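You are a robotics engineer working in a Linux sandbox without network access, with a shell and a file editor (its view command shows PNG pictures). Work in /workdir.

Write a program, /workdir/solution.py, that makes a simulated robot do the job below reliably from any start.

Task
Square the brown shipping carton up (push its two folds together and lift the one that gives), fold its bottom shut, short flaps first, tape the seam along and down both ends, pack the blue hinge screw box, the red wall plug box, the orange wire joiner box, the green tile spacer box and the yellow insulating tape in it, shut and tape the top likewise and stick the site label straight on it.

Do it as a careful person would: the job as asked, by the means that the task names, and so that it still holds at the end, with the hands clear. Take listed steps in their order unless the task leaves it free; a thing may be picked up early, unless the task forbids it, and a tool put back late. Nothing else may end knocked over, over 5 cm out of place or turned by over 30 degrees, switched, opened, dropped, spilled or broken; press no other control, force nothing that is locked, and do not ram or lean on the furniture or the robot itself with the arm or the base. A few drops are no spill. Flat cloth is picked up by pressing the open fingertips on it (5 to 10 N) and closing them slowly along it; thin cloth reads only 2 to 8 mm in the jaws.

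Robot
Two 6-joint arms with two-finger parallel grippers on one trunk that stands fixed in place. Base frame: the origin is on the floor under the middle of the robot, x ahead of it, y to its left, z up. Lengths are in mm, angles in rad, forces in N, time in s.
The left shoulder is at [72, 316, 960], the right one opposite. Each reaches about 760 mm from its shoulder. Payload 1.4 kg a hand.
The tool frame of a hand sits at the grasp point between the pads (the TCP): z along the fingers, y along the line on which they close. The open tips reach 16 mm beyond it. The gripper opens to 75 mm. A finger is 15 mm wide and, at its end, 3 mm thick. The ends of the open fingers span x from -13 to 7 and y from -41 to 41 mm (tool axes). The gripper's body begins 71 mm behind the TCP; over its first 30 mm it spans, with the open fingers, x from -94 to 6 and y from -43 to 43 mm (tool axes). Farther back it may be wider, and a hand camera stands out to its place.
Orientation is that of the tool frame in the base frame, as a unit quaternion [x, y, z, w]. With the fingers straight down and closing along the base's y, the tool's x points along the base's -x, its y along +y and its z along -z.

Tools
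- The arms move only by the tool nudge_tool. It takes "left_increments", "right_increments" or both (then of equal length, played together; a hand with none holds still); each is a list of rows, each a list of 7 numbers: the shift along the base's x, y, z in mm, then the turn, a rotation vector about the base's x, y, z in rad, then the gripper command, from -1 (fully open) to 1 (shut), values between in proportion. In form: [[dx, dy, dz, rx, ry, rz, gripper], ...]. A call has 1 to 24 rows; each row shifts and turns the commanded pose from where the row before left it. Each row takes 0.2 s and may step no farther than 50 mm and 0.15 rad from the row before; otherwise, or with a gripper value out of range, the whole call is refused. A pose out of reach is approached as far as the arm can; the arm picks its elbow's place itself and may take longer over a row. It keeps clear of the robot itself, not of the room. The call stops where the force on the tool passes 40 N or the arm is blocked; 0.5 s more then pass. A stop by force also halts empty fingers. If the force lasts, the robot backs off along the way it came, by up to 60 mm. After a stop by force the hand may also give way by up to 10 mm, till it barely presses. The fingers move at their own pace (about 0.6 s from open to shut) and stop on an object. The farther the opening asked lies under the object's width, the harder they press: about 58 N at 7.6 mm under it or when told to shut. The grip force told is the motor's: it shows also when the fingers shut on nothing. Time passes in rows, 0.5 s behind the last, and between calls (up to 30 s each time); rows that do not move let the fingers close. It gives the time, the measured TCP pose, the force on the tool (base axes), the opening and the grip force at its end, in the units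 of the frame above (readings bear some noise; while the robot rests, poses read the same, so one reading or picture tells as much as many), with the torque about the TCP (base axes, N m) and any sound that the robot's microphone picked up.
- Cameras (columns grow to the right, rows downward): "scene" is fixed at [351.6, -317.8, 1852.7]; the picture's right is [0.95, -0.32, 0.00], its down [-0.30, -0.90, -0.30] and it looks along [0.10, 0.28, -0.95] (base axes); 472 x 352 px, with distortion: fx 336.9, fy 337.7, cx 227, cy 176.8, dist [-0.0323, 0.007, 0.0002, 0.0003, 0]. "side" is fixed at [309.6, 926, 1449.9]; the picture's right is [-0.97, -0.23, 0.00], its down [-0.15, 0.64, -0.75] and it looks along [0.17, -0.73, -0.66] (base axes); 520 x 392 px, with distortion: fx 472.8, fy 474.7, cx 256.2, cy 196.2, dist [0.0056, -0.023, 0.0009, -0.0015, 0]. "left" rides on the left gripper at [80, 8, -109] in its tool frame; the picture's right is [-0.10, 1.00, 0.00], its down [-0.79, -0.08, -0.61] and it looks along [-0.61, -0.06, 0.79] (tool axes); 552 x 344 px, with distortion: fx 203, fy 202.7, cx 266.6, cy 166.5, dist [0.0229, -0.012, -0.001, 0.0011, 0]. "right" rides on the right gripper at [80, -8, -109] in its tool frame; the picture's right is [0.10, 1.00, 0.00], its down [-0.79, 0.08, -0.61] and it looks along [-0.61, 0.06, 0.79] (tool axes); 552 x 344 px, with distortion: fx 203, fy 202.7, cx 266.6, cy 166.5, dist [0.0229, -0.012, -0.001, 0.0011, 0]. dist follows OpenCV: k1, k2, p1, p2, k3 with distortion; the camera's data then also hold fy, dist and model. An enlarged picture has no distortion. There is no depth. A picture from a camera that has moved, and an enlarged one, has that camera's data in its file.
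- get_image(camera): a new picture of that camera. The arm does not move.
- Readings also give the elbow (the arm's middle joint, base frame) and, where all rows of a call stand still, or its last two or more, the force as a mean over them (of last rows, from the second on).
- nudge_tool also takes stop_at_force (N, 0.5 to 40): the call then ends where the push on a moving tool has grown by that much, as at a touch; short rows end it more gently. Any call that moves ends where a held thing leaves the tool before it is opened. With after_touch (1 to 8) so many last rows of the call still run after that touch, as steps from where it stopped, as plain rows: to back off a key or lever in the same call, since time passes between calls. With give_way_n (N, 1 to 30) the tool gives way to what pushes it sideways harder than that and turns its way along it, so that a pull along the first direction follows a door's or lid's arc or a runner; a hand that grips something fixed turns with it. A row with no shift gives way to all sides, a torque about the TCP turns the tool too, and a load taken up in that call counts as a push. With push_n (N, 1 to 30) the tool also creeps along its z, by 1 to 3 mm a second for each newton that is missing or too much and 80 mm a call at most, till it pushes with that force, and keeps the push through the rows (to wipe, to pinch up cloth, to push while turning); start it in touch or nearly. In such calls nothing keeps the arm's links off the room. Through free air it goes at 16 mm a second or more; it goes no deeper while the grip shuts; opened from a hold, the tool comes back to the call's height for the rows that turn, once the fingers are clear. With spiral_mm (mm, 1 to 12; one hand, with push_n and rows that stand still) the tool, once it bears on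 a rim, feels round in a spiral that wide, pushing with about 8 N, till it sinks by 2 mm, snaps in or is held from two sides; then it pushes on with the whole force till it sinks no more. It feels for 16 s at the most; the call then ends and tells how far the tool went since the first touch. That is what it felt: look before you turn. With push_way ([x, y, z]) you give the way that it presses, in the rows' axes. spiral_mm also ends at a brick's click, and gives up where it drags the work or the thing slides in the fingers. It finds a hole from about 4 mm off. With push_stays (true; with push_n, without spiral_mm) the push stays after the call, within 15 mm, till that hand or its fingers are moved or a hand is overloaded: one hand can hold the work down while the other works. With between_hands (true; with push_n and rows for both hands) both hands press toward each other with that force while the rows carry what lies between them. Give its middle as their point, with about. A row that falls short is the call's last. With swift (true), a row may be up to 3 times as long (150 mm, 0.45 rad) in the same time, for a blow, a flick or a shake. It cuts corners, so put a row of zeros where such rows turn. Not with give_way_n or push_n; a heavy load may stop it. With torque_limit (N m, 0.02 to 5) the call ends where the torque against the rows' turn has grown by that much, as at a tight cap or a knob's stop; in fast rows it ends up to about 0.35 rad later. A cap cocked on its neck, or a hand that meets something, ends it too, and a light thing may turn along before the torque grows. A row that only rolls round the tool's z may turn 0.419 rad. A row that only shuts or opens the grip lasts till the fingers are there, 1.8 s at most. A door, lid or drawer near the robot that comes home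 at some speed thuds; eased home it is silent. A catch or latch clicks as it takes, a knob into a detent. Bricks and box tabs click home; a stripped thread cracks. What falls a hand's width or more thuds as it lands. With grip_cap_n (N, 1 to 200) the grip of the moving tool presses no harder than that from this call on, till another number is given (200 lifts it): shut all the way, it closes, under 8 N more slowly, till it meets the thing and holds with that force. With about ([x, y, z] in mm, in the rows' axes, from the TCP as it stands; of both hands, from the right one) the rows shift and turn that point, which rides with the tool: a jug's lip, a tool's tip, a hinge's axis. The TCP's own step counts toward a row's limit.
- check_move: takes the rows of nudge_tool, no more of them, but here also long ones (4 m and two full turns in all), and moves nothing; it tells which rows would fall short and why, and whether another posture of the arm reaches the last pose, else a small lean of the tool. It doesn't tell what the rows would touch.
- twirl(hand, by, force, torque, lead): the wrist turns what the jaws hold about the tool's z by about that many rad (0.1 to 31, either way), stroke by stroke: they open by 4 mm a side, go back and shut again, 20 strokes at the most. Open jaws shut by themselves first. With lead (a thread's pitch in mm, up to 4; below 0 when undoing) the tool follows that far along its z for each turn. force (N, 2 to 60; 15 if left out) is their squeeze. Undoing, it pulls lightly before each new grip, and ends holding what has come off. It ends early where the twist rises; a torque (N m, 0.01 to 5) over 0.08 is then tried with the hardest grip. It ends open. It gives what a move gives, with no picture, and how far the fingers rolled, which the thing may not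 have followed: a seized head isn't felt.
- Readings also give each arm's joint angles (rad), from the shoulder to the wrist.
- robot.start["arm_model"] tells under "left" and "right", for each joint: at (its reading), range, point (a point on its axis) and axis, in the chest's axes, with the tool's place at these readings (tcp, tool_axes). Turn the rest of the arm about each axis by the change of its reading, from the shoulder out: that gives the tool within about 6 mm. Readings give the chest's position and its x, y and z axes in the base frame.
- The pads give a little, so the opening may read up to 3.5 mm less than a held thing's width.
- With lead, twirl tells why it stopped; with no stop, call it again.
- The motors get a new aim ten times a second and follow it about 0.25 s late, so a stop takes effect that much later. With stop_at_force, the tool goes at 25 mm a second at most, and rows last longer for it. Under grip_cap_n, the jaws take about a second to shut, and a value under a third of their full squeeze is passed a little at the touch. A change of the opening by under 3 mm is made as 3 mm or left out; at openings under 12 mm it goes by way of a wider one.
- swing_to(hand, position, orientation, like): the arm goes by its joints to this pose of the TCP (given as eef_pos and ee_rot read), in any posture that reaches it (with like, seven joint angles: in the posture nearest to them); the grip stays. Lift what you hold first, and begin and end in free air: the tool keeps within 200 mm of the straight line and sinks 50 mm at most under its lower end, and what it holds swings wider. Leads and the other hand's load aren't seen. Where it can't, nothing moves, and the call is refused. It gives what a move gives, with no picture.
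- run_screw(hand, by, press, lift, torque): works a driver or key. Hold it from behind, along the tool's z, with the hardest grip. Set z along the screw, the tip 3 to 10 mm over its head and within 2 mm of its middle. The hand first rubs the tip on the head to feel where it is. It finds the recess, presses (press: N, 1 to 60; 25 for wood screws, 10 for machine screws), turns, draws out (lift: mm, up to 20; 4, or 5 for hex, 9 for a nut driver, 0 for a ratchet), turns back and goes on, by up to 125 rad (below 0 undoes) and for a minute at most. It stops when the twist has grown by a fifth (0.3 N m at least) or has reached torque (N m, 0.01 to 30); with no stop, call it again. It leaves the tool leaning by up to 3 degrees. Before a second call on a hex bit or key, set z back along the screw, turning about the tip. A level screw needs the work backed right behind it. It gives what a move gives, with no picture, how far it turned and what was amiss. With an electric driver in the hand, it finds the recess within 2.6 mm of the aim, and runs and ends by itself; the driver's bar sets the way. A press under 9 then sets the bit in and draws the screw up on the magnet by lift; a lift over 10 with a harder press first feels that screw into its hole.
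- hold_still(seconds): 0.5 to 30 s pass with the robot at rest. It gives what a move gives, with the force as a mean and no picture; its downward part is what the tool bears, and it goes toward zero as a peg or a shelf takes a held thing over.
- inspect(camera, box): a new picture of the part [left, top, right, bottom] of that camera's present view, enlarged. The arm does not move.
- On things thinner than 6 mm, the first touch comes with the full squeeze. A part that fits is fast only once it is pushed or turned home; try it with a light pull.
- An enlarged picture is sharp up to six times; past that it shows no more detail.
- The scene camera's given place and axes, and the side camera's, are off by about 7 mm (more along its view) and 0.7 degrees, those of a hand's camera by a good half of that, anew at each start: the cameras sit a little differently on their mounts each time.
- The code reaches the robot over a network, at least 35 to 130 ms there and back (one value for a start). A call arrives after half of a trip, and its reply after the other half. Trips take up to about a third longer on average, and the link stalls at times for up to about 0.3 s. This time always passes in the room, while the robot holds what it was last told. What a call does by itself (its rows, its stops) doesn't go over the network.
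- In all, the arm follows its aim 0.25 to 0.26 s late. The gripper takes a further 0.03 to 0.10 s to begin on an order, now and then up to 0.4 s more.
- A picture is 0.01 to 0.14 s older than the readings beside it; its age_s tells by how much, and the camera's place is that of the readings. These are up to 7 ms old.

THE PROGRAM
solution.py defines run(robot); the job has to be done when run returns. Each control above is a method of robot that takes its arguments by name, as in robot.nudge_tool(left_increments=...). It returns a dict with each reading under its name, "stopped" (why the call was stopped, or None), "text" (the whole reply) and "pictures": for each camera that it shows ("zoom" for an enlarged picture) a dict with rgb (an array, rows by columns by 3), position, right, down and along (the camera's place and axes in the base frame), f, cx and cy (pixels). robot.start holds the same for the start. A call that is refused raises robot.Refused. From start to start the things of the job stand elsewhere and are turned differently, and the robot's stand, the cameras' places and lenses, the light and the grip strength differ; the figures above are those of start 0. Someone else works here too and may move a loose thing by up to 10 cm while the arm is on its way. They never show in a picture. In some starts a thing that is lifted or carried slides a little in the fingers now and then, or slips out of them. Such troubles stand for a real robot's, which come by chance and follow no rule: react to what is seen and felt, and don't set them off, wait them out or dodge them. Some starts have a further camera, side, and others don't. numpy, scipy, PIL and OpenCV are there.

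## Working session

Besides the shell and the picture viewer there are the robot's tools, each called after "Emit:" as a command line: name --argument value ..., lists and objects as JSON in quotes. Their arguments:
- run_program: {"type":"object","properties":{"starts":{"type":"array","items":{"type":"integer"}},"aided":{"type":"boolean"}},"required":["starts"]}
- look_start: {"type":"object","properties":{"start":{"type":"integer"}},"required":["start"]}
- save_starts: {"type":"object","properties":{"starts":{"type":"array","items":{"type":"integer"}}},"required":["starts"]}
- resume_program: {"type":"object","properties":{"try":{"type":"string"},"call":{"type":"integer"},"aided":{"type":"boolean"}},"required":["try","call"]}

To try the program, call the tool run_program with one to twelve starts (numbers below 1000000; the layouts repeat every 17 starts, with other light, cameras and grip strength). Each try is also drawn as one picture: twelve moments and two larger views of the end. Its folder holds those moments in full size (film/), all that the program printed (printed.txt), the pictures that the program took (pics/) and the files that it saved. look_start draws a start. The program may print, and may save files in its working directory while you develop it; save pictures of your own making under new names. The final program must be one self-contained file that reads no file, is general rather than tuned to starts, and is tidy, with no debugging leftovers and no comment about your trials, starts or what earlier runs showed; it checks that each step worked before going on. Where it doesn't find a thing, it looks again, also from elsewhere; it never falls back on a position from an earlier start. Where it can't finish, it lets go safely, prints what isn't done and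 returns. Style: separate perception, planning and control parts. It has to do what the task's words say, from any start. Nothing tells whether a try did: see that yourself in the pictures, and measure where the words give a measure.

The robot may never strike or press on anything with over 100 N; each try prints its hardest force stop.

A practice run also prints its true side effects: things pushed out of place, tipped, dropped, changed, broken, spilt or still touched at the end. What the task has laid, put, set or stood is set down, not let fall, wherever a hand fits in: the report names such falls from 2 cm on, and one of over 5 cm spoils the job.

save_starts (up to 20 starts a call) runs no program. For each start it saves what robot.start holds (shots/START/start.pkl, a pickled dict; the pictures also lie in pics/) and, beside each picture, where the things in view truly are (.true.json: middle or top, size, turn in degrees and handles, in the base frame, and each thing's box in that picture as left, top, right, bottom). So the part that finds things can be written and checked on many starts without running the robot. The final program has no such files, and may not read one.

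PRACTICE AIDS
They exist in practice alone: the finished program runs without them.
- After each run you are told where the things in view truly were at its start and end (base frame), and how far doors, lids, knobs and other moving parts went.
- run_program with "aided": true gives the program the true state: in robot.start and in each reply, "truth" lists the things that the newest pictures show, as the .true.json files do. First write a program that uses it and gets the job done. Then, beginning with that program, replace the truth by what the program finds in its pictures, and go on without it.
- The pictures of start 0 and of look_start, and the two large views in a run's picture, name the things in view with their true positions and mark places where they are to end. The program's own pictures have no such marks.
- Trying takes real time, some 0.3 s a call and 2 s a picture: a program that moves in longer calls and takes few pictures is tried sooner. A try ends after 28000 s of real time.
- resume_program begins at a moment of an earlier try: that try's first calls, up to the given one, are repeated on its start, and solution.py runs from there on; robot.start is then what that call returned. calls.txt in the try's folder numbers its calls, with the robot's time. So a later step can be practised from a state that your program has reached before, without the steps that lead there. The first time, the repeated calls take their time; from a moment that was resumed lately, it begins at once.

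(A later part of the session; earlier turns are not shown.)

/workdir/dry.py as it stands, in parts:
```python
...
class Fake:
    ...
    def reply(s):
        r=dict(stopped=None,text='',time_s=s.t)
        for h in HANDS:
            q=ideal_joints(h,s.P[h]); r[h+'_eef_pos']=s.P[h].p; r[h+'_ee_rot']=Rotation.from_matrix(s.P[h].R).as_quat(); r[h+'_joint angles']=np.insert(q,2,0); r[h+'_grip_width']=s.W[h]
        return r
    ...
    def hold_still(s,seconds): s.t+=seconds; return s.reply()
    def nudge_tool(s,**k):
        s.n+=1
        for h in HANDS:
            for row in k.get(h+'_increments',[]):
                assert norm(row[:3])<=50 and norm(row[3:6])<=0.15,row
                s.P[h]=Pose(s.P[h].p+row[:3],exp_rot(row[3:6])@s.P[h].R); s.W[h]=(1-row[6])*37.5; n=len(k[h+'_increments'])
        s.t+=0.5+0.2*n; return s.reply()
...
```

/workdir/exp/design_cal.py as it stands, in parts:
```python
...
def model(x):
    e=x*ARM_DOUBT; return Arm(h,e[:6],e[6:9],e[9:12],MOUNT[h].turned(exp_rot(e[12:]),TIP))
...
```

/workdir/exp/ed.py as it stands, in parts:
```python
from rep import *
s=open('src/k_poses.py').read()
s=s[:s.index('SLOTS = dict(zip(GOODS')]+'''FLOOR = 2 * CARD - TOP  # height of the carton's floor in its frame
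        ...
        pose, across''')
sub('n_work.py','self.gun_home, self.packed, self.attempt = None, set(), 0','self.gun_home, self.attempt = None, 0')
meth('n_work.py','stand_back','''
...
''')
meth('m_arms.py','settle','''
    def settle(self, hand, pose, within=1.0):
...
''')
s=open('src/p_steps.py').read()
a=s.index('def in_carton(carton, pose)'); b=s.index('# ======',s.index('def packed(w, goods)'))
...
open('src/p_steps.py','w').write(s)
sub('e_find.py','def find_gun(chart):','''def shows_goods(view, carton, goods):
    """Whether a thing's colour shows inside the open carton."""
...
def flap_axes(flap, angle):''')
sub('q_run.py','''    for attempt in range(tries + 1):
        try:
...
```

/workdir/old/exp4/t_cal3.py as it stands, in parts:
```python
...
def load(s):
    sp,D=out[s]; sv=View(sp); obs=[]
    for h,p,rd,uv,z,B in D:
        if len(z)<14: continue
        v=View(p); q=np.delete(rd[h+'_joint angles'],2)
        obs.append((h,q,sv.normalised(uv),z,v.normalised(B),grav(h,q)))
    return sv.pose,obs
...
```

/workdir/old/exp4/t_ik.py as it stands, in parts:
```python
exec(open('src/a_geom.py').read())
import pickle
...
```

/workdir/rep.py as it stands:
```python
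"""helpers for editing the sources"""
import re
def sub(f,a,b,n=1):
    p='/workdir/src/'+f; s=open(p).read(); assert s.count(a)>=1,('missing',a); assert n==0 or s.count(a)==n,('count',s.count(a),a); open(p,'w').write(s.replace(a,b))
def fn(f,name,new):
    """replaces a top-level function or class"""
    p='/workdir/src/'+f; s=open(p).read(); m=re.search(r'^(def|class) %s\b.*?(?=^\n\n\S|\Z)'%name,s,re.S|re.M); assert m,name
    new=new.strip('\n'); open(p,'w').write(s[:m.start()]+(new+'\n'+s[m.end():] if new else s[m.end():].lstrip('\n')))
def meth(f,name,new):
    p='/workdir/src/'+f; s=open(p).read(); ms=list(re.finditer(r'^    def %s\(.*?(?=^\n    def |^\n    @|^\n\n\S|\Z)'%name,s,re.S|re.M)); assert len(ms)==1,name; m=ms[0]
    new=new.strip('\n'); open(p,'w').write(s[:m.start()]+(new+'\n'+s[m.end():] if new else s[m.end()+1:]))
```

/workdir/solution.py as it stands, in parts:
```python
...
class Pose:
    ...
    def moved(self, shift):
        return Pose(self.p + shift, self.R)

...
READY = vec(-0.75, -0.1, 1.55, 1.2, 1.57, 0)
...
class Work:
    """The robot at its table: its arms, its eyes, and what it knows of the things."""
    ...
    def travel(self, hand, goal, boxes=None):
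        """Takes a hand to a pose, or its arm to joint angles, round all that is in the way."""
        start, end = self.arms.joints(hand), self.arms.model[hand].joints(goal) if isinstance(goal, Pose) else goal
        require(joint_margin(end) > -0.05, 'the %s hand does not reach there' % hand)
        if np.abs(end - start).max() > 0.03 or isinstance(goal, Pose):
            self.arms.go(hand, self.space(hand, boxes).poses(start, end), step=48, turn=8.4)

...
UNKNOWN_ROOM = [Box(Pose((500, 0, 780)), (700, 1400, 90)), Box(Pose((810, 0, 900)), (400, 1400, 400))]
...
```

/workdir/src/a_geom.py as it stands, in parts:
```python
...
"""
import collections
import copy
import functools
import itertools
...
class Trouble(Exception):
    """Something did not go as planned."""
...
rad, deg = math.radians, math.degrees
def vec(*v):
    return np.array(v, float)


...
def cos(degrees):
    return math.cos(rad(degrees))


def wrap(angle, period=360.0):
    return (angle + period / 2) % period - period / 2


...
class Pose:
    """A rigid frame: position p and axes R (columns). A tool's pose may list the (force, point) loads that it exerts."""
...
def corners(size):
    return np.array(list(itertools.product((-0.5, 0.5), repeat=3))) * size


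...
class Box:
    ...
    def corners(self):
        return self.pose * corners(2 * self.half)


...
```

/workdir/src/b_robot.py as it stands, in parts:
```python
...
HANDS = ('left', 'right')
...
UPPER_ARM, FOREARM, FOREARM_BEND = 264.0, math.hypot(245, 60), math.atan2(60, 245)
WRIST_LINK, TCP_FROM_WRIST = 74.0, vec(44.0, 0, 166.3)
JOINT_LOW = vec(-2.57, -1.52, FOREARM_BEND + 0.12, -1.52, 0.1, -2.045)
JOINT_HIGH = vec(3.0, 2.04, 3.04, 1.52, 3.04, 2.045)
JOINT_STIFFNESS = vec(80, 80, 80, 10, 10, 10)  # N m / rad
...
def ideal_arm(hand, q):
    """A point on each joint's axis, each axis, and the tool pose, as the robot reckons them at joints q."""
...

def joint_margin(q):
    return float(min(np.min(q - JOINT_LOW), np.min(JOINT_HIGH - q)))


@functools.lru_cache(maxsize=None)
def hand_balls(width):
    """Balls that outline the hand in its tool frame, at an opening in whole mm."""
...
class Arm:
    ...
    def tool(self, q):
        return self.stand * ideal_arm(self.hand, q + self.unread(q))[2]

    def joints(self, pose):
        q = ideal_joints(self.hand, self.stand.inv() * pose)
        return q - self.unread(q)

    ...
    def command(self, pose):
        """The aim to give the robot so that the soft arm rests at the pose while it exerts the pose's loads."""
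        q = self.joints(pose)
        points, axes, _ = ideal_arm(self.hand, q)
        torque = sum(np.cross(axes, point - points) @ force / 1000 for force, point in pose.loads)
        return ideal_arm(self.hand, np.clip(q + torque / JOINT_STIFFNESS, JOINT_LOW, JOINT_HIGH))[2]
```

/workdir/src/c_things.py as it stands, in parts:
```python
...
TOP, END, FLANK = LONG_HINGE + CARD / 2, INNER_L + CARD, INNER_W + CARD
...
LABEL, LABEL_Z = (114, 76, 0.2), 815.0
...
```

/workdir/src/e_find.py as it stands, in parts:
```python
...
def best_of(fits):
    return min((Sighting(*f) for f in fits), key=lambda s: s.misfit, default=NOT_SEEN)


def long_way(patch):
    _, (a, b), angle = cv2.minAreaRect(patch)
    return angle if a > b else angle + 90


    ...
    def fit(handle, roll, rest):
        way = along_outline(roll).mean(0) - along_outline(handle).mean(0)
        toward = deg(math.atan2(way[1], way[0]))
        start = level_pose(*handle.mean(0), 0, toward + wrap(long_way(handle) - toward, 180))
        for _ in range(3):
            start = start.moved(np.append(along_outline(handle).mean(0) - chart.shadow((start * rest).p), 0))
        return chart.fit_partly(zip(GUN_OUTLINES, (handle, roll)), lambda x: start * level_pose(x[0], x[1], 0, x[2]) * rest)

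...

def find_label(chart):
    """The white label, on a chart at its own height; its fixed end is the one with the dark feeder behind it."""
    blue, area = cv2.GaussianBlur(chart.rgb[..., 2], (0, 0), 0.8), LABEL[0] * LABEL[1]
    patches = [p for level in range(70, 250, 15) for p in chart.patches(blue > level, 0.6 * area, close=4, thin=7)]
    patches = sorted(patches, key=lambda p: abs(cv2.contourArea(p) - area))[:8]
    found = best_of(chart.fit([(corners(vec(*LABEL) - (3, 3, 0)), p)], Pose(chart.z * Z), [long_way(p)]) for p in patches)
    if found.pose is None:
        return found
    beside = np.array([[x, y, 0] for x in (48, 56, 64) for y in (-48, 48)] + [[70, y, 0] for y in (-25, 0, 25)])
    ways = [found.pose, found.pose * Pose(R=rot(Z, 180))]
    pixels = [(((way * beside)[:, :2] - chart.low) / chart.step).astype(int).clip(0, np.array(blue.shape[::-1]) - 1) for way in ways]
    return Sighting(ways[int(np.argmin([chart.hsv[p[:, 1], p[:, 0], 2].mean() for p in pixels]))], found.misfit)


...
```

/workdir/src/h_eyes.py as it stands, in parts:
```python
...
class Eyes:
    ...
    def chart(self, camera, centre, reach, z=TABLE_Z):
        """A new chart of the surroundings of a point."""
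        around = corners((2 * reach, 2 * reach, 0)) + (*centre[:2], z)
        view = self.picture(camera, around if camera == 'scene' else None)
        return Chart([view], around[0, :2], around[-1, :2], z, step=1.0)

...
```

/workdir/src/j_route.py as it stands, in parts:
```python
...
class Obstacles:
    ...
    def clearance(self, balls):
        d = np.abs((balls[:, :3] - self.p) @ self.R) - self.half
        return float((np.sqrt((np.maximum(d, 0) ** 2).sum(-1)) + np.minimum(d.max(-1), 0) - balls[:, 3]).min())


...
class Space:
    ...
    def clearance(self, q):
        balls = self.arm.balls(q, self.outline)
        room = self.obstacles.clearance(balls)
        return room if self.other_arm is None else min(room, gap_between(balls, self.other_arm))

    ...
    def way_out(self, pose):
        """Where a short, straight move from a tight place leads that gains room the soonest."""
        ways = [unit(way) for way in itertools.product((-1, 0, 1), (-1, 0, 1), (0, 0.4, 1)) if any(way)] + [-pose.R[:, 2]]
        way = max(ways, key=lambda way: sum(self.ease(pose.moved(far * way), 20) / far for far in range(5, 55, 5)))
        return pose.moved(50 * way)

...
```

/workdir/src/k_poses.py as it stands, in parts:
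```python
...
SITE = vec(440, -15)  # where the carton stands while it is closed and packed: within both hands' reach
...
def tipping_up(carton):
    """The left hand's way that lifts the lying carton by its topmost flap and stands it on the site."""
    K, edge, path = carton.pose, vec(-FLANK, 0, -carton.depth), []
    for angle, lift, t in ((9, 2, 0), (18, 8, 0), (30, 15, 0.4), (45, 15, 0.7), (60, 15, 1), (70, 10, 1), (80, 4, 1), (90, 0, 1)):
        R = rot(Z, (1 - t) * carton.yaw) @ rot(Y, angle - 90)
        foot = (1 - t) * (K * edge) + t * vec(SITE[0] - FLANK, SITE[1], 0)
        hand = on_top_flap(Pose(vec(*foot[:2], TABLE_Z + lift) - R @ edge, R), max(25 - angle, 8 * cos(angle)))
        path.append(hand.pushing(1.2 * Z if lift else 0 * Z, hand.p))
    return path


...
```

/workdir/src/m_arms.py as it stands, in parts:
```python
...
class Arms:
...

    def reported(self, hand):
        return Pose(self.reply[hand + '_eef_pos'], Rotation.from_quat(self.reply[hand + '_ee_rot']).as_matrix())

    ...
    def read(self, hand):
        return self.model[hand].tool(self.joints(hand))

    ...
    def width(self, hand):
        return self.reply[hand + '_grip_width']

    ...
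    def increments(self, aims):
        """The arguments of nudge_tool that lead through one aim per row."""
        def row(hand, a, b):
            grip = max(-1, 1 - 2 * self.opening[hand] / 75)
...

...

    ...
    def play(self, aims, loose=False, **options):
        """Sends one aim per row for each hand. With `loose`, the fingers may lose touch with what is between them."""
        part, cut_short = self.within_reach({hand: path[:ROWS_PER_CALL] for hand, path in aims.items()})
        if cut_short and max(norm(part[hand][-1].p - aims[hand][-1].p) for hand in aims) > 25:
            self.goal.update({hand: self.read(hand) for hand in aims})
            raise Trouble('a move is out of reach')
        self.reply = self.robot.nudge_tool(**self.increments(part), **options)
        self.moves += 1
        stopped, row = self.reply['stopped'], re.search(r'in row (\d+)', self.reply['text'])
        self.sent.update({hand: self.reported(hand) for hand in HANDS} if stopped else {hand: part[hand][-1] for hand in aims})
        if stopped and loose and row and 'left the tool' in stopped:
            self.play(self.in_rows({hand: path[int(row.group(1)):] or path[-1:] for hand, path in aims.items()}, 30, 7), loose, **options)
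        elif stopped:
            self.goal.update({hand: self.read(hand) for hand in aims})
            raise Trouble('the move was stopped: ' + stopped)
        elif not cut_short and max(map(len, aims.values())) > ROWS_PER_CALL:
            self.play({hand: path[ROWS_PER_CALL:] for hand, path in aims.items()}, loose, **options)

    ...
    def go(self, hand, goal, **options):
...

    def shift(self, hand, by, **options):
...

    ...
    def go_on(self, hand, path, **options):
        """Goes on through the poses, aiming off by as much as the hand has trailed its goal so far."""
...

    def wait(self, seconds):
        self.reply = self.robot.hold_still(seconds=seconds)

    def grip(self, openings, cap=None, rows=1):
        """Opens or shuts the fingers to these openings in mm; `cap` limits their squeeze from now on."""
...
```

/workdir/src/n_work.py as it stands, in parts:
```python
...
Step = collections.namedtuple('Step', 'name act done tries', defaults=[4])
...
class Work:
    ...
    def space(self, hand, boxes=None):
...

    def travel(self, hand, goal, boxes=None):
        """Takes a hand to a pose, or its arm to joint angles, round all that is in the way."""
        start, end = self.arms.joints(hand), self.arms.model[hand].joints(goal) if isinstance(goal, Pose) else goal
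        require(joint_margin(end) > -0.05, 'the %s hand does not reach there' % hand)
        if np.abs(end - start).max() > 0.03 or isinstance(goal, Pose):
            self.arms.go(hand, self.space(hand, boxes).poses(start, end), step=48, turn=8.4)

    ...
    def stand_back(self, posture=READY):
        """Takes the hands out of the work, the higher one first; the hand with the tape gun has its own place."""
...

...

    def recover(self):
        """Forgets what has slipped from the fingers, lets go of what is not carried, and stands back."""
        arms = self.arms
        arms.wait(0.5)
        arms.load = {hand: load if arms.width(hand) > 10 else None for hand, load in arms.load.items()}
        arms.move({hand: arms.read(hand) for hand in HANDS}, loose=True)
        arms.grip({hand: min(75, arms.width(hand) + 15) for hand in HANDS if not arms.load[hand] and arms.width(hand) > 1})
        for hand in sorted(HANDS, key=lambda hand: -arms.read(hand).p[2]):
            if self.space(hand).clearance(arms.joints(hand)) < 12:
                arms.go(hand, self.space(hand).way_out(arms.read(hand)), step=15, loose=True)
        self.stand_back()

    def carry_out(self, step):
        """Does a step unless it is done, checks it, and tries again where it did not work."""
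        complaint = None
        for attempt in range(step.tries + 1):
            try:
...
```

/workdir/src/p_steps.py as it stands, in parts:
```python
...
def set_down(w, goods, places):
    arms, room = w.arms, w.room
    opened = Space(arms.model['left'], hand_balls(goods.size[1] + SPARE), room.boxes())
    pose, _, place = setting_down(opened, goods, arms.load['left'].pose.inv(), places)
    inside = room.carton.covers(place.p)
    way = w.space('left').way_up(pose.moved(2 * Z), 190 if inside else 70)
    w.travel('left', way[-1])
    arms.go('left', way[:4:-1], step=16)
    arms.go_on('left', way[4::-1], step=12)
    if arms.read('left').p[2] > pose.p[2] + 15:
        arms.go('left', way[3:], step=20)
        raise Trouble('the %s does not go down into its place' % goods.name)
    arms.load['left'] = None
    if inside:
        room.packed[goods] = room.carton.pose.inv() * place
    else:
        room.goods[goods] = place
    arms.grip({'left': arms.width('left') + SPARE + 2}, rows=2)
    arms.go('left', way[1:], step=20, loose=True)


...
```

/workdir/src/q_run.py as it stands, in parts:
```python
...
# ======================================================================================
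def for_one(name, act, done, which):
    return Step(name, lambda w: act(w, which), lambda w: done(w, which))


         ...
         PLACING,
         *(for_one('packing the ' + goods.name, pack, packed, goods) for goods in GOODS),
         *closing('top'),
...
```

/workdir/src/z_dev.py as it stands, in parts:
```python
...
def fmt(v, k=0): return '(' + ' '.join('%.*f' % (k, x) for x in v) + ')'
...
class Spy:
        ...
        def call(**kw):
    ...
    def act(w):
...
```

View /workdir/v/a.png

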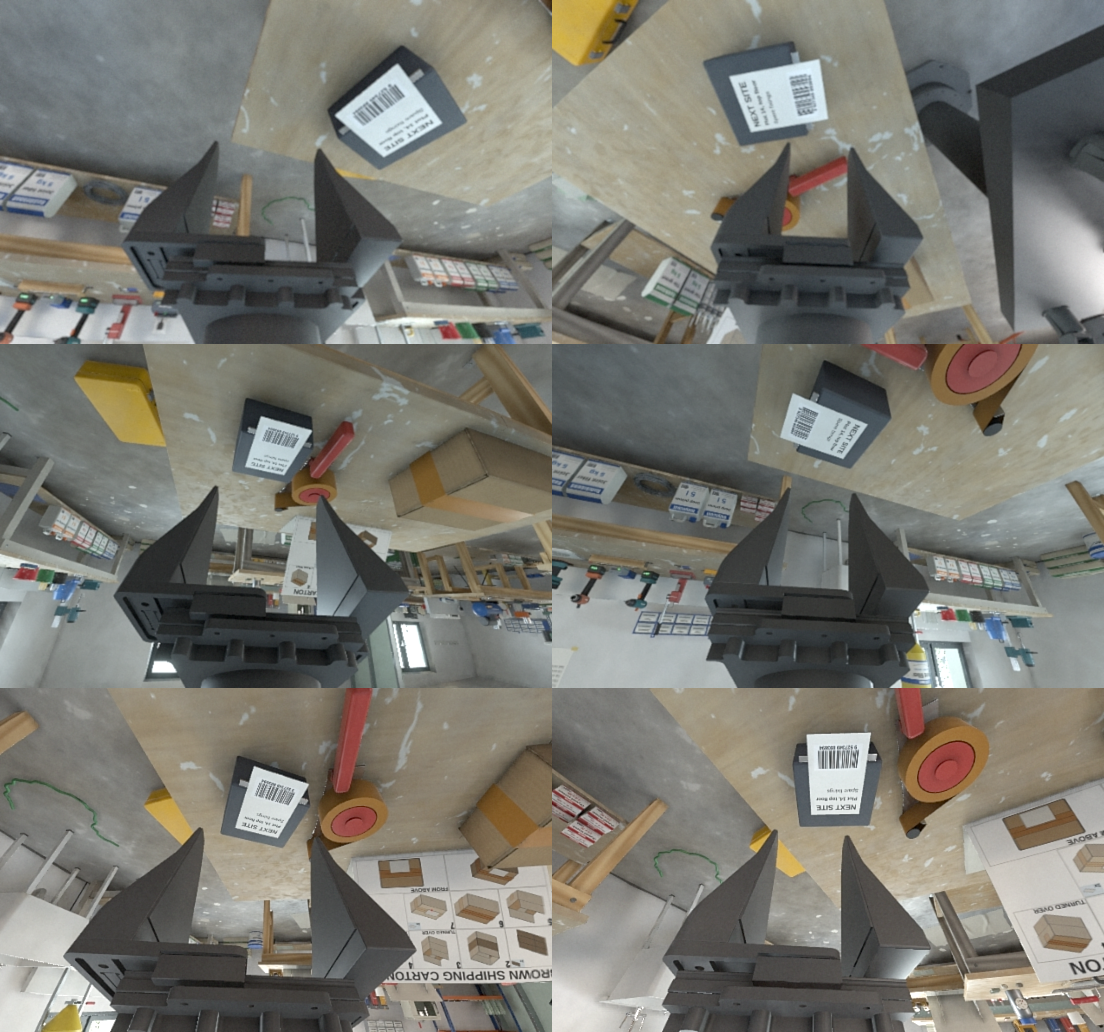

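```bash
cd /workdir && export OMP_NUM_THREADS=1 && cp -r src bak/src_078b && python3 - <<'E'
from rep import *
fn('e_find.py','find_label','''
def find_label(chart):
    """The white label, on a chart at its own height; its free end is the one toward the robot."""
    blue, area = cv2.GaussianBlur(chart.rgb[..., 2], (0, 0), 0.8), LABEL[0] * LABEL[1]
    patches = [p for level in range(70, 250, 15) for p in chart.patches(blue > level, 0.6 * area, close=4, thin=7)]
    patches = sorted(patches, key=lambda p: abs(cv2.contourArea(p) - area))[:8]
    return best_of(chart.fit([(corners(vec(*LABEL) - (3, 3, 0)), p)], Pose(chart.z * Z), [wrap(long_way(p), 180)]) for p in patches)
''')
fn('b_robot.py','joint_margin','''
def joint_margin(q):
    """How far the nearest joint is from its end; for the nearly straight elbow, 7 mm of spare reach count as 0.1 rad."""
    spare = (math.cos(JOINT_LOW[2] - FOREARM_BEND) - math.cos(q[2] - FOREARM_BEND)) * UPPER_ARM * FOREARM / (UPPER_ARM + FOREARM)
    return float(min(np.min(q - JOINT_LOW), np.min(JOINT_HIGH - q), spare / 70))
''')
sub('a_geom.py','import collections\nimport copy','import collections\nimport contextlib\nimport copy')
meth('n_work.py','recover','''
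    def recover(self):
        """Forgets what has slipped from the fingers, lets go of what is not carried, and stands back."""
        arms = self.arms
        arms.wait(0.5)
        arms.load = {hand: load if arms.width(hand) > 10 else None for hand, load in arms.load.items()}
        for hand in HANDS:
            with contextlib.suppress(Trouble):
                arms.go(hand, arms.read(hand), loose=True)
        arms.grip({hand: min(75, arms.width(hand) + 15) for hand in HANDS if not arms.load[hand] and arms.width(hand) > 1})
        for hand in sorted(HANDS, key=lambda hand: -arms.read(hand).p[2]):
            with contextlib.suppress(Trouble):
                if self.space(hand).clearance(arms.joints(hand)) < 12:
                    arms.go(hand, self.space(hand).way_out(arms.read(hand)), step=15, loose=True)
        self.stand_back()
''')
E
awk -v s=15 '/^== /{on=1} on' runs/078_start31/log.txt | sed 's/ | S.*//' | cut -c1-150 | tail -60
```

```text
#401 carton:4 R(292 -510 1058) e(5 -3 -3) F(0 0 -1) w0.0
   SEEN L(478 -20) y0.5 s1 (0 0 0 0)  TRUE L(481 -22) y0.0 s2 (1 1 0 0) fits (1.09 0.84) 2 1.09
== 12 standing it upright (resume at 401, t=574)
#404 stand_up:4 L(288 501 1057) e(3 -2 -1) F(1 -0 0) w44.2
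#406 stand_up:5 L(322 -29 953) e(-2 5 24) F(0 -1 1) w44.2
#408 stand_up:5 L(326 -33 931) e(1 1 2) F(-1 1 1) w44.2
#410 stand_up:7 L(366 -31 915) e(-0 2 0) F(-1 0 0) w44.2
#412 stand_up:8 L(367 -32 913) e(0 1 -1) F(-1 0 -0) w19.3
#414 stand_up:10 L(378 -36 955) e(5 -3 14) F(0 -0 1) w2.9 | L(488 -22) y1.0 s2 (1 -9 0 0) tilt168
#416 stand_up:12 L(490 -30 945) e(-36 -1 42) F(-2 1 -0) w2.9
#418 stand_up:12 L(531 -32 907) e(4 -3 3) F(-3 1 0) w2.9
#420 stand_up:14 L(531 -31 905) e(4 -2 2) F(-2 0 -0) w30.0
#422 stand_up:15 L(525 15 938) e(3 -4 -2) F(2 -1 0) w30.0
#424 carton:4 L(288 504 1057) e(4 1 -0) F(1 -0 1) w30.0
   SEEN S(446 -13) y-0.3 s1 (2 -0 1 -1)  TRUE S(450 -14) y-1.0 s2 (1 2 -0 0) fits (1.18 0.87) 2 1.18
== 14 packing the blue hinge screw box (resume at 424, t=604)
#427 approach_goods:2 L(287 504 1057) e(2 0 -1) F(-0 1 0) w75.0
#429 approach_goods:6 L(405 332 826) e(2 1 2) F(-2 -1 0) w75.0
#432 approach_goods:6 L(401 348 825) e(1 -2 1) F(-1 -2 0) w75.0
#435 pick_up:2 L(409 341 795) e(3 1 3) F(0 0 2) w75.0
#437 pick_up:3 L(413 329 759) e(4 -0 3) F(-1 -1 2) w75.0
#439 pick_up:5 L(412 329 757) e(3 0 1) F(0 1 1) w51.8
#441 pick_up:10 L(398 344 806) e(-5 -0 -8) F(0 -1 -4) w51.7
#443 set_down:6 L(484 -51 962) e(-1 1 -5) F(3 -3 -1) w51.7
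#445 set_down:7 L(483 -50 829) e(-4 4 -6) F(4 -3 -3) w51.7
#447 set_down:8 L(491 -62 776) e(-5 6 -6) F(-1 1 -0) w51.7
#449 set_down:17 L(496 -66 781) e(-0 3 -1) F(-1 0 -1) w61.7
#451 set_down:18 L(489 -53 971) e(4 -1 4) F(-3 4 -2) w61.6
#453 carton:4 L(289 502 1059) e(4 -1 1) F(0 -0 0) w61.6
   SEEN S(446 -13) y-0.2 s1 (2 0 1 -1)  TRUE S(450 -14) y-1.0 s2 (1 2 -0 0) fits (1.18) 1 1.18
== 15 packing the red wall plug box (resume at 453, t=642)
#457 approach_goods:2 L(288 502 1058) e(4 -1 0) F(0 0 1) w74.6
#459 approach_goods:6 L(397 187 832) e(4 -0 5) F(0 0 2) w74.6
#462 approach_goods:6 L(391 229 827) e(1 -2 -1) F(1 -1 -0) w74.6
#465 pick_up:2 L(403 235 798) e(2 1 4) F(-2 -1 0) w74.6
#467 pick_up:3 L(408 234 759) e(0 -0 2) F(-0 0 1) w74.6
#469 pick_up:5 L(410 234 759) e(2 0 2) F(-1 0 1) w54.0
#471 pick_up:10 L(399 235 815) e(1 1 -2) F(-0 0 -2) w54.0
#473 set_down:6 L(426 -47 964) e(3 -0 -1) F(-4 3 -3) w54.0
#475 set_down:7 L(420 -46 825) e(-1 1 -7) F(1 -0 -0) w54.0
#477 set_down:8 L(421 -63 788) e(4 -2 8) F(1 -0 0) w54.0
#479 set_down:10 L(430 -53 966) e(7 -6 1) F(4 -3 0) w54.0
   !! step failed: the red wall plug box does not go down into its place
#481 wait:1
#483 recover:5 L(448 -68 970) e(20 -16 6) F(0 -1 -2) w54.0 R(294 -514 1060) e(2 -2 -0) F(0 0 -1) w0.0
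#485 recover:10 R(293 -512 1061) e(5 -5 0) F(0 -0 1) w0.0
#486 recover:10 w0.0 CHECK left hand would fall short: row 3 (row 3: joint 4 at its end (1 is at the shoulder); short by 45.0 mm and 0.122 rad; anothe
#487 wait:1
#488 recover:5 w0.0 CHECK left hand would fall short: row 1 (row 1: the arm can't take that pose from this posture; short by 11.0 mm and 0.017 rad; no
#489 recover:5 L(449 -70 972) e(0 0 0) F(-0 0 -1) w54.0 R(293 -512 1061) e(0 0 0) F(1 -1 1) w0.0
#490 recover:10 w0.0 CHECK left hand would fall short: row 3 (row 3: joint 4 at its end (1 is at the shoulder); short by 45.0 mm and 0.122 rad; anothe
#491 wait:1
#492 recover:5 w0.0 CHECK left hand would fall short: row 1 (row 1: the arm can't take that pose from this posture; short by 11.0 mm and 0.017 rad; no
#493 recover:5 L(449 -70 972) e(0 0 0) F(0 -0 -0) w54.0 R(293 -512 1061) e(0 0 0) F(2 0 0) w0.0
#494 recover:10 w0.0 CHECK left hand would fall short: row 3 (row 3: joint 4 at its end (1 is at the shoulder); short by 45.0 mm and 0.122 rad; anothe
#495 wait:1
#496 recover:5 w0.0 CHECK left hand would fall short: row 1 (row 1: the arm can't take that pose from this posture; short by 11.0 mm and 0.017 rad; no
#497 recover:5 L(449 -70 972) e(0 0 0) F(-0 -0 -0) w54.0 R(293 -512 1060) e(-0 0 -1) F(0 -0 0) w0.0
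#498 recover:10 w0.0 CHECK left hand would fall short: row 3 (row 3: joint 4 at its end (1 is at the shoulder); short by 45.0 mm and 0.122 rad; anothe
GAVE UP a move is out of reach
```

```bash
cd /workdir && export OMP_NUM_THREADS=1 && cat > exp/t26.py <<'E'
exec(open('/workdir/exp/offline.py').read())
np.set_printoptions(precision=3,suppress=True,linewidth=200)
H=pickle.load(open('runs/%s/hist.pkl'%sys.argv[1],'rb')); a,b=int(sys.argv[2]),int(sys.argv[3]); h=sys.argv[4]
for n,name,at,kw,r in H:
    if a<=n<=b and name=='nudge_tool':
        inc=np.array(kw.get(h+'_increments',[[0]*7]))
        print(n,at,len(inc),'sum',inc[:,:6].sum(0),'q',np.array(r[h+'_joint angles']),'p',np.array(r[h+'_eef_pos']).round())
E
python3 exp/t26.py 078_start31 471 490 left; grep -n "#486" runs/078_start31/log.txt | head -2; grep -rn "fall short" runs/078_start*/log.txt | sed 's/runs.078_start//; s/log.txt.[0-9]*.//; s/w0.0 CHECK//; s/hand would fall short//' | cut -c1-150 | awk '{k=$1; sub(/#.*/,"",k); k=k $2 $3; if(!(k in s)){s[k]=1; print}}' | head -40
```

```text
471 pick_up:10 6 sum [-7.641 -0.312 62.991 -0.002 -0.013  0.   ] q [0.206 0.321 0.    2.056 0.459 1.646 0.257] p [401. 230. 833.]
473 set_down:6 15 sum [  20.985 -281.461  153.319    0.065   -0.106   -1.624] q [ 0.761  0.902  0.     0.494  1.415  1.37  -0.778] p [425. -52. 985.]
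475 set_down:7 12 sum [   0.855   -3.227 -135.295    0.116    0.175   -0.038] q [ 0.754  1.182  0.     0.515  1.356  1.321 -0.819] p [422. -54. 844.]
477 set_down:8 9 sum [ -4.806 -15.958 -52.051  -0.043  -0.022   0.022] q [ 0.777  1.094  0.     0.833  1.03   1.319 -0.773] p [422. -72. 807.]
479 set_down:10 15 sum [  4.027  19.112 187.407  -0.073  -0.153   0.016] q [ 0.761  0.923  0.     0.449  1.417  1.361 -0.784] p [429. -57. 988.]
483 recover:5 1 sum [ 5.598 -4.222 -0.91  -0.011 -0.004  0.003] q [ 0.757  0.995  0.     0.311  1.405  1.36  -0.784] p [446. -71. 992.]
485 recover:10 1 sum [0 0 0 0 0 0] q [ 0.759  1.002  0.     0.291  1.408  1.36  -0.784] p [446. -73. 994.]
489 recover:5 1 sum [0. 0. 0. 0. 0. 0.] q [ 0.759  1.002  0.     0.291  1.408  1.36  -0.784] p [446. -73. 994.]
252:#486 recover:10 w0.0 CHECK left hand would fall short: row 3 (row 3: joint 4 at its end (1 is at the shoulder); short by 45.0 mm and 0.122 rad; another posture of the arm reache
24/#4139 sweep:6  right : row 6 (row 6: the arm would meet the robot's body; short by 13.0 mm and 0.07 rad; no clear posture reaches the last pose 
27/#87 pin_lower_layer:4  left : row 7, 8 (row 7: the arm would meet the robot's body; short by 4.0 mm and 0.0 rad; no clear posture reaches the last 
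27/#756 tape_left_half:9  left : row 1 (row 1: the arm would meet the robot's body; short by 7.0 mm and 0.035 rad; no clear posture reaches the last p
31/#486 recover:10  left : row 3 (row 3: joint 4 at its end (1 is at the shoulder); short by 45.0 mm and 0.122 rad; another posture of the arm reache
31/#488 recover:5  left : row 1 (row 1: the arm can't take that pose from this posture; short by 11.0 mm and 0.017 rad; no clear posture reaches the
```

```bash
cd /workdir && export OMP_NUM_THREADS=1 && cat > exp/t27.py <<'E'
exec(open('/workdir/exp/offline.py').read())
low=collections.defaultdict(list)
for f in sorted(glob.glob('runs/%s*/hist.pkl'%sys.argv[1])):
    for n,name,at,kw,r in pickle.load(open(f,'rb')):
        if name=='nudge_tool':
            for h in HANDS:
                if h+'_increments' in kw:
                    b=r[h+'_joint angles'][3]-FOREARM_BEND
                    if b<0.33: low[at,h[0]].append(b)
for k,v in sorted(low.items()): print(k,len(v),fmt(sorted(v)[:8],2))
E
python3 exp/t27.py 078
```

```text
('grip_handle:7', 'r') 2 (0.32 0.32)
('grip_handle:8', 'r') 2 (0.29 0.32)
('pick_up:10', 'l') 1 (0.30)
('pick_up:2', 'l') 1 (0.32)
('pick_up:3', 'l') 4 (0.24 0.29 0.29 0.30)
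('pick_up:5', 'l') 4 (0.26 0.27 0.29 0.30)
('recover:5', 'l') 4 (0.05 0.05 0.05 0.07)
('recover:5', 'r') 1 (0.28)
('recover:6', 'r') 1 (0.28)
('set_down:10', 'l') 1 (0.21)
('set_down:18', 'l') 27 (0.09 0.15 0.19 0.19 0.20 0.21 0.22 0.24)
('set_down:6', 'l') 27 (0.13 0.20 0.21 0.22 0.23 0.23 0.24 0.25)
('set_down:7', 'l') 4 (0.15 0.27 0.31 0.31)
('sight_gun:11', 'r') 5 (0.26 0.28 0.29 0.31 0.31)
('stand_up:12', 'l') 10 (0.11 0.12 0.13 0.14 0.19 0.22 0.24 0.24)
('stand_up:14', 'l') 10 (0.10 0.10 0.11 0.14 0.19 0.21 0.22 0.22)
('tape_left_half:11', 'r') 1 (0.29)
('tape_left_half:8', 'r') 2 (0.30 0.32)
```

```bash
cd /workdir && export OMP_NUM_THREADS=1 && python3 - <<'E'
from rep import *
sub('b_robot.py','FOREARM_BEND + 0.12, -1.52','FOREARM_BEND + 0.17, -1.52')
sub('b_robot.py','''        return ideal_arm(self.hand, np.clip(q + torque / JOINT_STIFFNESS, JOINT_LOW, JOINT_HIGH))[2]''',
'''        return ideal_arm(self.hand, within_range(q + torque / JOINT_STIFFNESS))[2]''')
sub('b_robot.py','''def joint_margin(q):''','''def within_range(q, margin=0.0):
    """The nearest joints that keep a margin; an elbow that is too straight is bent so that the hand only draws back."""
    low, high = JOINT_LOW + margin, JOINT_HIGH - margin
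    return np.clip(q + max(0, low[2] - q[2]) * vec(0, -0.49, 1, -0.51, 0, 0), low, high)


def joint_margin(q):''')
sub('m_arms.py','''    def wait(self, seconds):''','''    def unlock(self, hand):
        """Takes a joint off its end, or an elbow out of its stretch, from where the robot might bend it the wrong way."""
        q = within_range(self.joints(hand), 0.15)
        pose = ideal_arm(hand, q)[2]
        self.reply = self.robot.swing_to(hand=hand, position=pose.p.tolist(), orientation=Rotation.from_matrix(pose.R).as_quat().tolist(),
                                         like=np.insert(q, 2, 0).tolist())
        self.moves += 1
        self.sent[hand], self.goal[hand] = pose, self.model[hand].tool(q)

    def wait(self, seconds):''')
E
cat src/[a-y]_*.py > solution.py; cat >> solution.py <<'E'
def run(robot):
    np.set_printoptions(precision=3,suppress=True)
    w=Work(robot); a=w.arms
    print(a.joints('left'), a.reported('left').p)
    a.unlock('left'); print(a.reply['text'][-300:])
    print(a.joints('left'), a.reported('left').p, a.sent['left'].p)
    a.grip({'left':54},cap=14,rows=3)
    print(a.joints('left'), a.reported('left').p, a.sent['left'].p)
    w.travel('left', a.read('left').moved(vec(-40,40,20)), UNKNOWN_ROOM)
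    print(a.joints('left'), a.reported('left').p, a.sent['left'].p)
    w.travel('left', READY, UNKNOWN_ROOM)
    print(a.joints('left'), a.reported('left').p, a.sent['left'].p)
E
python3 -m py_compile solution.py; ls runs/078_start31/ | head -3; grep -n "^485\|^ *485" runs/078_start31/calls.txt
```

```text
calls.txt
ck_0.0_11436.pkl
ck_114.5_10326.pkl
485:485 675.9 s nudge_tool
```

Emit:
resume_program --try "078_start31" --call 485 --aided true

```text
start 31: the program crashed; ended at 676 s after 0 calls; force stops 0; side effects: px plugs is still touched; picture: runs/079_start31/film.png
truly, at the start (base frame, mm): brown shipping carton middle [393.0, -15.0, 742.0], turned -82.0 degrees; blue hinge screw box middle [431.0, 293.0, 759.0], turned 123.0 degrees; brown shipping carton inside top [349.0, -21.0, 828.0], turned -82.0 degrees; red wall plug box middle [434.0, 170.0, 760.0], turned -9.0 degrees; orange wire joiner box middle [330.0, 293.0, 758.0], turned 76.0 degrees; green tile spacer box middle [567.0, 261.0, 757.0], turned -98.0 degrees; yellow insulating tape middle [699.0, 267.0, 749.0], turned 84.0 degrees; site label middle [354.0, -528.0, 815.0], turned -120.0 degrees; brown shipping carton front bottom flap middle [300.0, -28.0, 742.0], turned to 0.0 degrees (shut 90.0, open 0.0); brown shipping carton left bottom flap middle [299.0, 7.0, 749.0], turned to 0.0 degrees (shut 90.0, open 0.0); brown shipping carton back bottom flap middle [324.0, -196.0, 752.0], turned to 0.0 degrees (shut 90.0, open 0.0); brown shipping carton left wall middle [388.0, 20.0, 749.0], turned to 2.0 degrees (shut 90.0, open 0.0); brown shipping carton back wall middle [417.0, -183.0, 752.0], turned to 178.0 degrees (shut 90.0, open 0.0); brown shipping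 carton left top flap middle [477.0, 32.0, 749.0], turned to 0.0 degrees (shut 90.0, open 0.0); brown shipping carton front top flap middle [486.0, -2.0, 742.0], turned to 0.0 degrees (shut 90.0, open 0.0); brown shipping carton back top flap middle [509.0, -170.0, 752.0], turned to 0.0 degrees (shut 90.0, open 0.0)
truly, at the end (base frame, mm): brown shipping carton middle [536.0, -13.0, 792.0], turned -90.0 degrees; blue hinge screw box middle [496.0, -83.0, 766.0], turned 89.0 degrees; brown shipping carton inside top [450.0, -12.0, 748.0], turned -90.0 degrees; red wall plug box middle [447.0, -85.0, 972.0], turned -91.0 degrees; orange wire joiner box middle [330.0, 293.0, 758.0], turned 76.0 degrees; green tile spacer box middle [567.0, 261.0, 757.0], turned -98.0 degrees; yellow insulating tape middle [699.0, 267.0, 749.0], turned 84.0 degrees; site label middle [354.0, -528.0, 815.0], turned -120.0 degrees; brown shipping carton right top flap middle [449.0, -137.0, 882.0], turned to -1.5 degrees (shut 90.0, open 0.0); brown shipping carton back top flap middle [363.0, -16.0, 886.0], turned to 1.0 degrees (shut 90.0, open 0.0); brown shipping carton front top flap middle [535.0, -13.0, 886.0], turned to 1.5 degrees (shut 90.0, open 0.0); brown shipping carton left top flap middle [450.0, 108.0, 882.0], turned to -0.0 degrees (shut 90.0, open 0.0); brown shipping carton right wall middle [449.0, -136.0, 792.0], turned to 88.5 degrees (shut 90.0, open 0.0); brown shipping carton back wall middle [363.0, -16.0, 792.0], turned to 91.5 degrees (shut 90.0, open 0.0); brown shipping carton right bottom flap middle [448.0, -93.0, 746.0], turned to 89.9 degrees (shut 90.0, open 0.0); brown shipping carton back bottom flap middle [406.0, -16.0, 742.0], turned to 90.1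 degrees (shut 90.0, open 0.0)
truly, parts that move: brown shipping carton front bottom flap turns from 90 (shut) to 0 (open) degrees: 0 at the start, -2.6 to 90.3 on the way, 90.1 at the end; brown shipping carton left bottom flap turns from 90 (shut) to 0 (open) degrees: 0 at the start, 0 to 120.9 on the way, 89.9 at the end; brown shipping carton back bottom flap turns from 90 (shut) to 0 (open) degrees: 0 at the start, -12.7 to 90.3 on the way, 90.1 at the end; brown shipping carton left wall turns from 90 (shut) to 0 (open) degrees: 2 at the start, 2 to 135 on the way, 88.5 at the end; brown shipping carton back wall turns from 90 (shut) to 0 (open) degrees: 178 at the start, 45 to 178 on the way, 91.5 at the end; brown shipping carton left top flap turns from 90 (shut) to 0 (open) degrees: 0 at the start, 0 to 0 on the way, -0 at the end; brown shipping carton front top flap turns from 90 (shut) to 0 (open) degrees: 0 at the start, -9.2 to 4.5 on the way, 1.5 at the end; brown shipping carton back top flap turns from 90 (shut) to 0 (open) degrees: 0 at the start, -2.4 to 5 on the way, 1 at the end
Traceback (most recent call last):
  File "solution.py", line 2441, in run
    w=Work(robot); a=w.arms
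  File "solution.py", line 1650, in __init__
    self.eyes = Eyes(robot, self.arms)
                ~~~~^^^^^^^^^^^^^^^^^^
  File "solution.py", line 914, in __init__
    self.lenses = {camera: View(robot.start['pictures'][camera]) for camera in ('scene', *HANDS)}
                                ~~~~~~~~~~~~~~~~~~~~~~~^^^^^^^^
KeyError: 'scene'
```

```bash
cd /workdir && sed -i 's/^    w=Work(robot); a=w.arms$/    w=object.__new__(Work); a=w.arms=Arms(robot); w.room=Room()/' solution.py && python3 -m py_compile solution.py && tail -13 solution.py | head -4
```

```text
    let_go(w)
def run(robot):
    np.set_printoptions(precision=3,suppress=True)
    w=object.__new__(Work); a=w.arms=Arms(robot); w.room=Room()
```

Emit:
resume_program --try "078_start31" --call 485 --aided true

```text
start 31: the program ran to its end; ended at 685 s after 7 calls; force stops 0; side effects: px plugs is still touched; picture: runs/080_start31/film.png
truly, at the start (base frame, mm): brown shipping carton middle [393.0, -15.0, 742.0], turned -82.0 degrees; blue hinge screw box middle [431.0, 293.0, 759.0], turned 123.0 degrees; brown shipping carton inside top [349.0, -21.0, 828.0], turned -82.0 degrees; red wall plug box middle [434.0, 170.0, 760.0], turned -9.0 degrees; orange wire joiner box middle [330.0, 293.0, 758.0], turned 76.0 degrees; green tile spacer box middle [567.0, 261.0, 757.0], turned -98.0 degrees; yellow insulating tape middle [699.0, 267.0, 749.0], turned 84.0 degrees; site label middle [354.0, -528.0, 815.0], turned -120.0 degrees; brown shipping carton front bottom flap middle [300.0, -28.0, 742.0], turned to 0.0 degrees (shut 90.0, open 0.0); brown shipping carton left bottom flap middle [299.0, 7.0, 749.0], turned to 0.0 degrees (shut 90.0, open 0.0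); brown shipping carton back bottom flap middle [324.0, -196.0, 752.0], turned to 0.0 degrees (shut 90.0, open 0.0); brown shipping carton left wall middle [388.0, 20.0, 749.0], turned to 2.0 degrees (shut 90.0, open 0.0); brown shipping carton back wall middle [417.0, -183.0, 752.0], turned to 178.0 degrees (shut 90.0, open 0.0); brown shipping carton left top flap middle [477.0, 32.0, 749.0], turned to 0.0 degrees (shut 90.0, open 0.0); brown shipping carton front top flap middle [486.0, -2.0, 742.0], turned to 0.0 degrees (shut 90.0, open 0.0); brown shipping carton back top flap middle [509.0, -170.0, 752.0], turned to 0.0 degrees (shut 90.0, open 0.0)
truly, at the end (base frame, mm): brown shipping carton middle [536.0, -13.0, 792.0], turned -90.0 degrees; blue hinge screw box middle [496.0, -83.0, 766.0], turned 89.0 degrees; brown shipping carton inside top [450.0, -12.0, 748.0], turned -90.0 degrees; red wall plug box middle [306.0, 516.0, 1060.0], turned 42.0 degrees; orange wire joiner box middle [330.0, 293.0, 758.0], turned 76.0 degrees; green tile spacer box middle [567.0, 261.0, 757.0], turned -98.0 degrees; yellow insulating tape middle [699.0, 267.0, 749.0], turned 84.0 degrees; site label middle [354.0, -528.0, 815.0], turned -120.0 degrees; label feeder middle [376.0, -541.0, 777.0], turned -120.0 degrees; red tape gun middle [449.0, -368.0, 769.0], turned -2.0 degrees; brown shipping carton right top flap middle [449.0, -137.0, 882.0], turned to -1.5 degrees (shut 90.0, open 0.0)
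truly, parts that move: brown shipping carton front bottom flap turns from 90 (shut) to 0 (open) degrees: 0 at the start, 0 to 0 on the way, 0 at the end; brown shipping carton left bottom flap turns from 90 (shut) to 0 (open) degrees: 0 at the start, 0 to 0 on the way, 0 at the end; brown shipping carton back bottom flap turns from 90 (shut) to 0 (open) degrees: 0 at the start, 0 to 90.1 on the way, 90.1 at the end; brown shipping carton left wall turns from 90 (shut) to 0 (open) degrees: 2 at the start, 2 to 88.5 on the way, 88.5 at the end; brown shipping carton back wall turns from 90 (shut) to 0 (open) degrees: 178 at the start, 91.5 to 178 on the way, 91.5 at the end; brown shipping carton left top flap turns from 90 (shut) to 0 (open) degrees: 0 at the start, 0 to 0 on the way, -0 at the end; brown shipping carton front top flap turns from 90 (shut) to 0 (open) degrees: 0 at the start, 0 to 1.5 on the way, 1.5 at the end; brown shipping carton back top flap turns from 90 (shut) to 0 (open) degrees: 0 at the start, 0 to 1 on the way, 1 at the end
[ 0.759  1.002  0.291  1.408  1.36  -0.784] [446.6 -72.6 993.7]
e: [1.7, -0.2, 1.4]
right_torque: [0.0, 0.01, 0.02]
right_grip_width: 0.0
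right_grip_force: 0.1
right_joint angles: [-0.752, -0.07, 0.0, 1.522, 1.201, 1.567, -0.002]
right_elbow: [61.0, -301.0, 1223.0]
chest position: [0.0, -0.0, 959.9]
chest axes: [[1.0, 0.0, 0.0], [0.0, 1.0, 0.0], [0.0, 0.0, 1.0]]
[ 0.757  0.911  0.515  1.302  1.36  -0.784] [443.2 -68.5 981.5] [442.568 -68.97  990.746]
[ 0.759  0.895  0.538  1.293  1.36  -0.782] [441.7 -67.8 983.6] [442.568 -68.97  990.746]
[ 0.759  0.557  1.052  1.134  1.361 -0.782] [399.6 -27.7 998.7] [ 401.847  -28.268 1003.18 ]
[-0.749 -0.091  1.546  1.206  1.567 -0.009] [ 283.2  507.  1077.4] [ 282.708  507.293 1079.155]
```

```bash
cd /workdir && export OMP_NUM_THREADS=1 && python3 - <<'E'
from rep import *
sub('m_arms.py','''    def reported(self, hand):''','''    def call(self, control, **arguments):
        try:
            self.reply = getattr(self.robot, control)(**arguments)
        except self.robot.Refused as refusal:
            raise Trouble('the robot refused a move: %s' % refusal) from refusal

    def reported(self, hand):''')
sub('m_arms.py','''        self.reply = self.robot.nudge_tool(**self.increments(part), **options)''','''        self.call('nudge_tool', **self.increments(part), **options)''')
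sub('m_arms.py','''        self.reply = self.robot.swing_to(hand=hand, position=pose.p.tolist(), orientation=Rotation.from_matrix(pose.R).as_quat().tolist(),
                                         like=np.insert(q, 2, 0).tolist())''','''        self.call('swing_to', hand=hand, position=pose.p.tolist(), orientation=Rotation.from_matrix(pose.R).as_quat().tolist(),
                  like=np.insert(q, 2, 0).tolist())''')
sub('m_arms.py','''        self.reply = self.robot.hold_still(seconds=seconds)''','''        self.call('hold_still', seconds=seconds)''')
sub('n_work.py','''                arms.go(hand, arms.read(hand), loose=True)
''','''                if joint_margin(arms.joints(hand)) < 0:
                    arms.unlock(hand)
                else:
                    arms.go(hand, arms.read(hand), loose=True)
''')
sub('p_steps.py','''    arms.go_on('left', way[4::-1], step=12)
    if arms.read''','''    arms.go_on('left', way[4::-1], step=12)
    if arms.read('left').p[2] > pose.p[2] + 7:
        arms.shift('left', -min(14, arms.read('left').p[2] - pose.p[2]) * Z, step=7)
    if arms.read''')
sub('q_run.py','''def for_one(name, act, done, which):
    return Step(name, lambda w: act(w, which), lambda w: done(w, which))''','''def for_one(name, act, done, which, tries=4):
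    return Step(name, lambda w: act(w, which), lambda w: done(w, which), tries)''')
sub('q_run.py',"pack, packed, goods) for","pack, packed, goods, tries=7) for")
sub('k_poses.py','''t * vec(SITE[0] - FLANK, SITE[1], 0)''','''t * vec(SITE[0] - FLANK - 8, SITE[1] + 5, 0)''')
E
grep -n "^== \|!!\|INJECT\|thud\|stopped" runs/078_start24/log.txt | cut -c1-170 | awk -F: '$1>330' | head -70
```

```text
337:== 25 taping the top (resume at 644, t=854)
353:   !! TROUBLE at held_gun:5 the tape gun does not show in the hand
358:#683 measure_gun:2 R(504 -424 1113) e(54 88 140) F(-1 1 -1) w26.9 | S(433 -15) y1.0 s1 (47 53 88 88) heard: thud
359:   INJECTED SLIP
384:   !! TROUBLE at grip_handle:7 something is in the way of the right hand
406:   !! TROUBLE at grip_handle:7 something is in the way of the right hand
431:   !! TROUBLE at grip_handle:7 something is in the way of the right hand
460:   !! TROUBLE at grip_handle:9 the tape gun's handle is not between the fingers
489:   !! TROUBLE at grip_handle:9 the tape gun's handle is not between the fingers
527:   !! TROUBLE at grip_handle:9 the tape gun's handle is not between the fingers
541:   !! step failed: the tape gun does not show in the hand
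545:== 25 taping the top (resume at 1102, t=1252)
562:   !! TROUBLE at grip_handle:9 the tape gun's handle is not between the fingers
585:   !! TROUBLE at grip_handle:6 the fingers do not get down round the tape gun's handle
633:   !! TROUBLE at grip_handle:9 the tape gun's handle is not between the fingers
654:   !! TROUBLE at grip_handle:9 the tape gun's handle is not between the fingers
682:   !! TROUBLE at grip_handle:9 the tape gun's handle is not between the fingers
711:   !! TROUBLE at grip_handle:9 the tape gun's handle is not between the fingers
730:   !! TROUBLE at grip_handle:6 the fingers do not get down round the tape gun's handle
768:   !! TROUBLE at viewpoint:16 the right hand has no place to look from
784:   !! TROUBLE at grip_handle:6 the fingers do not get down round the tape gun's handle
806:   !! TROUBLE at sight_gun:5 the tape gun is not to be found
870:   !! TROUBLE at grip_handle:9 the tape gun's handle is not between the fingers
892:   !! TROUBLE at grip_handle:9 the tape gun's handle is not between the fingers
899:   !! TROUBLE at viewpoint:16 the right hand has no place to look from
917:   !! TROUBLE at grip_handle:9 the tape gun's handle is not between the fingers
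938:   !! TROUBLE at grip_handle:9 the tape gun's handle is not between the fingers
963:   !! TROUBLE at grip_handle:9 the tape gun's handle is not between the fingers
994:   !! TROUBLE at grip_handle:9 the tape gun's handle is not between the fingers
1012:   !! TROUBLE at grip_handle:9 the tape gun's handle is not between the fingers
1035:   !! TROUBLE at grip_handle:9 the tape gun's handle is not between the fingers
1042:   !! TROUBLE at viewpoint:16 the right hand has no place to look from
1060:   !! TROUBLE at grip_handle:9 the tape gun's handle is not between the fingers
1067:   !! TROUBLE at viewpoint:16 the right hand has no place to look from
1082:   !! TROUBLE at grip_handle:7 something is in the way of the right hand
1095:   !! step failed: something is in the way of the right hand
1101:== 25 taping the top (resume at 2251, t=2204)
1115:   !! TROUBLE at grip_handle:9 the tape gun's handle is not between the fingers
1134:   !! TROUBLE at viewpoint:16 the right hand has no place to look from
1139:   !! TROUBLE at viewpoint:16 the right hand has no place to look from
1143:   !! TROUBLE at viewpoint:16 the right hand has no place to look from
1160:   !! TROUBLE at grip_handle:6 the fingers do not get down round the tape gun's handle
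1170:   !! TROUBLE at viewpoint:16 the right hand has no place to look from
1189:   !! TROUBLE at grip_handle:9 the tape gun's handle is not between the fingers
1196:   !! TROUBLE at viewpoint:16 the right hand has no place to look from
1217:   !! TROUBLE at grip_handle:9 the tape gun's handle is not between the fingers
1224:   !! TROUBLE at viewpoint:16 the right hand has no place to look from
1229:   !! TROUBLE at viewpoint:16 the right hand has no place to look from
1246:   !! TROUBLE at grip_handle:6 the fingers do not get down round the tape gun's handle
1274:   !! TROUBLE at grip_handle:9 the tape gun's handle is not between the fingers
1307:   !! TROUBLE at grip_handle:9 the tape gun's handle is not between the fingers
1314:   !! TROUBLE at viewpoint:16 the right hand has no place to look from
1325:   !! TROUBLE at viewpoint:16 the right hand has no place to look from
1345:   !! TROUBLE at grip_handle:9 the tape gun's handle is not between the fingers
1373:   !! TROUBLE at grip_handle:9 the tape gun's handle is not between the fingers
1380:   !! TROUBLE at viewpoint:16 the right hand has no place to look from
1398:   !! TROUBLE at grip_handle:9 the tape gun's handle is not between the fingers
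1406:   !! TROUBLE at viewpoint:16 the right hand has no place to look from
1409:   !! TROUBLE at viewpoint:16 the right hand has no place to look from
1425:   !! TROUBLE at grip_handle:9 the tape gun's handle is not between the fingers
1433:   !! TROUBLE at viewpoint:16 the right hand has no place to look from
1451:   !! TROUBLE at grip_handle:9 the tape gun's handle is not between the fingers
1459:   !! TROUBLE at viewpoint:16 the right hand has no place to look from
1485:   !! TROUBLE at grip_handle:9 the tape gun's handle is not between the fingers
1512:   !! TROUBLE at grip_handle:6 the fingers do not get down round the tape gun's handle
1520:   !! TROUBLE at viewpoint:16 the right hand has no place to look from
1525:   !! TROUBLE at viewpoint:16 the right hand has no place to look from
1553:   !! TROUBLE at grip_handle:9 the tape gun's handle is not between the fingers
1561:   !! TROUBLE at viewpoint:16 the right hand has no place to look from
1564:   !! step failed: the right hand has no place to look from
```

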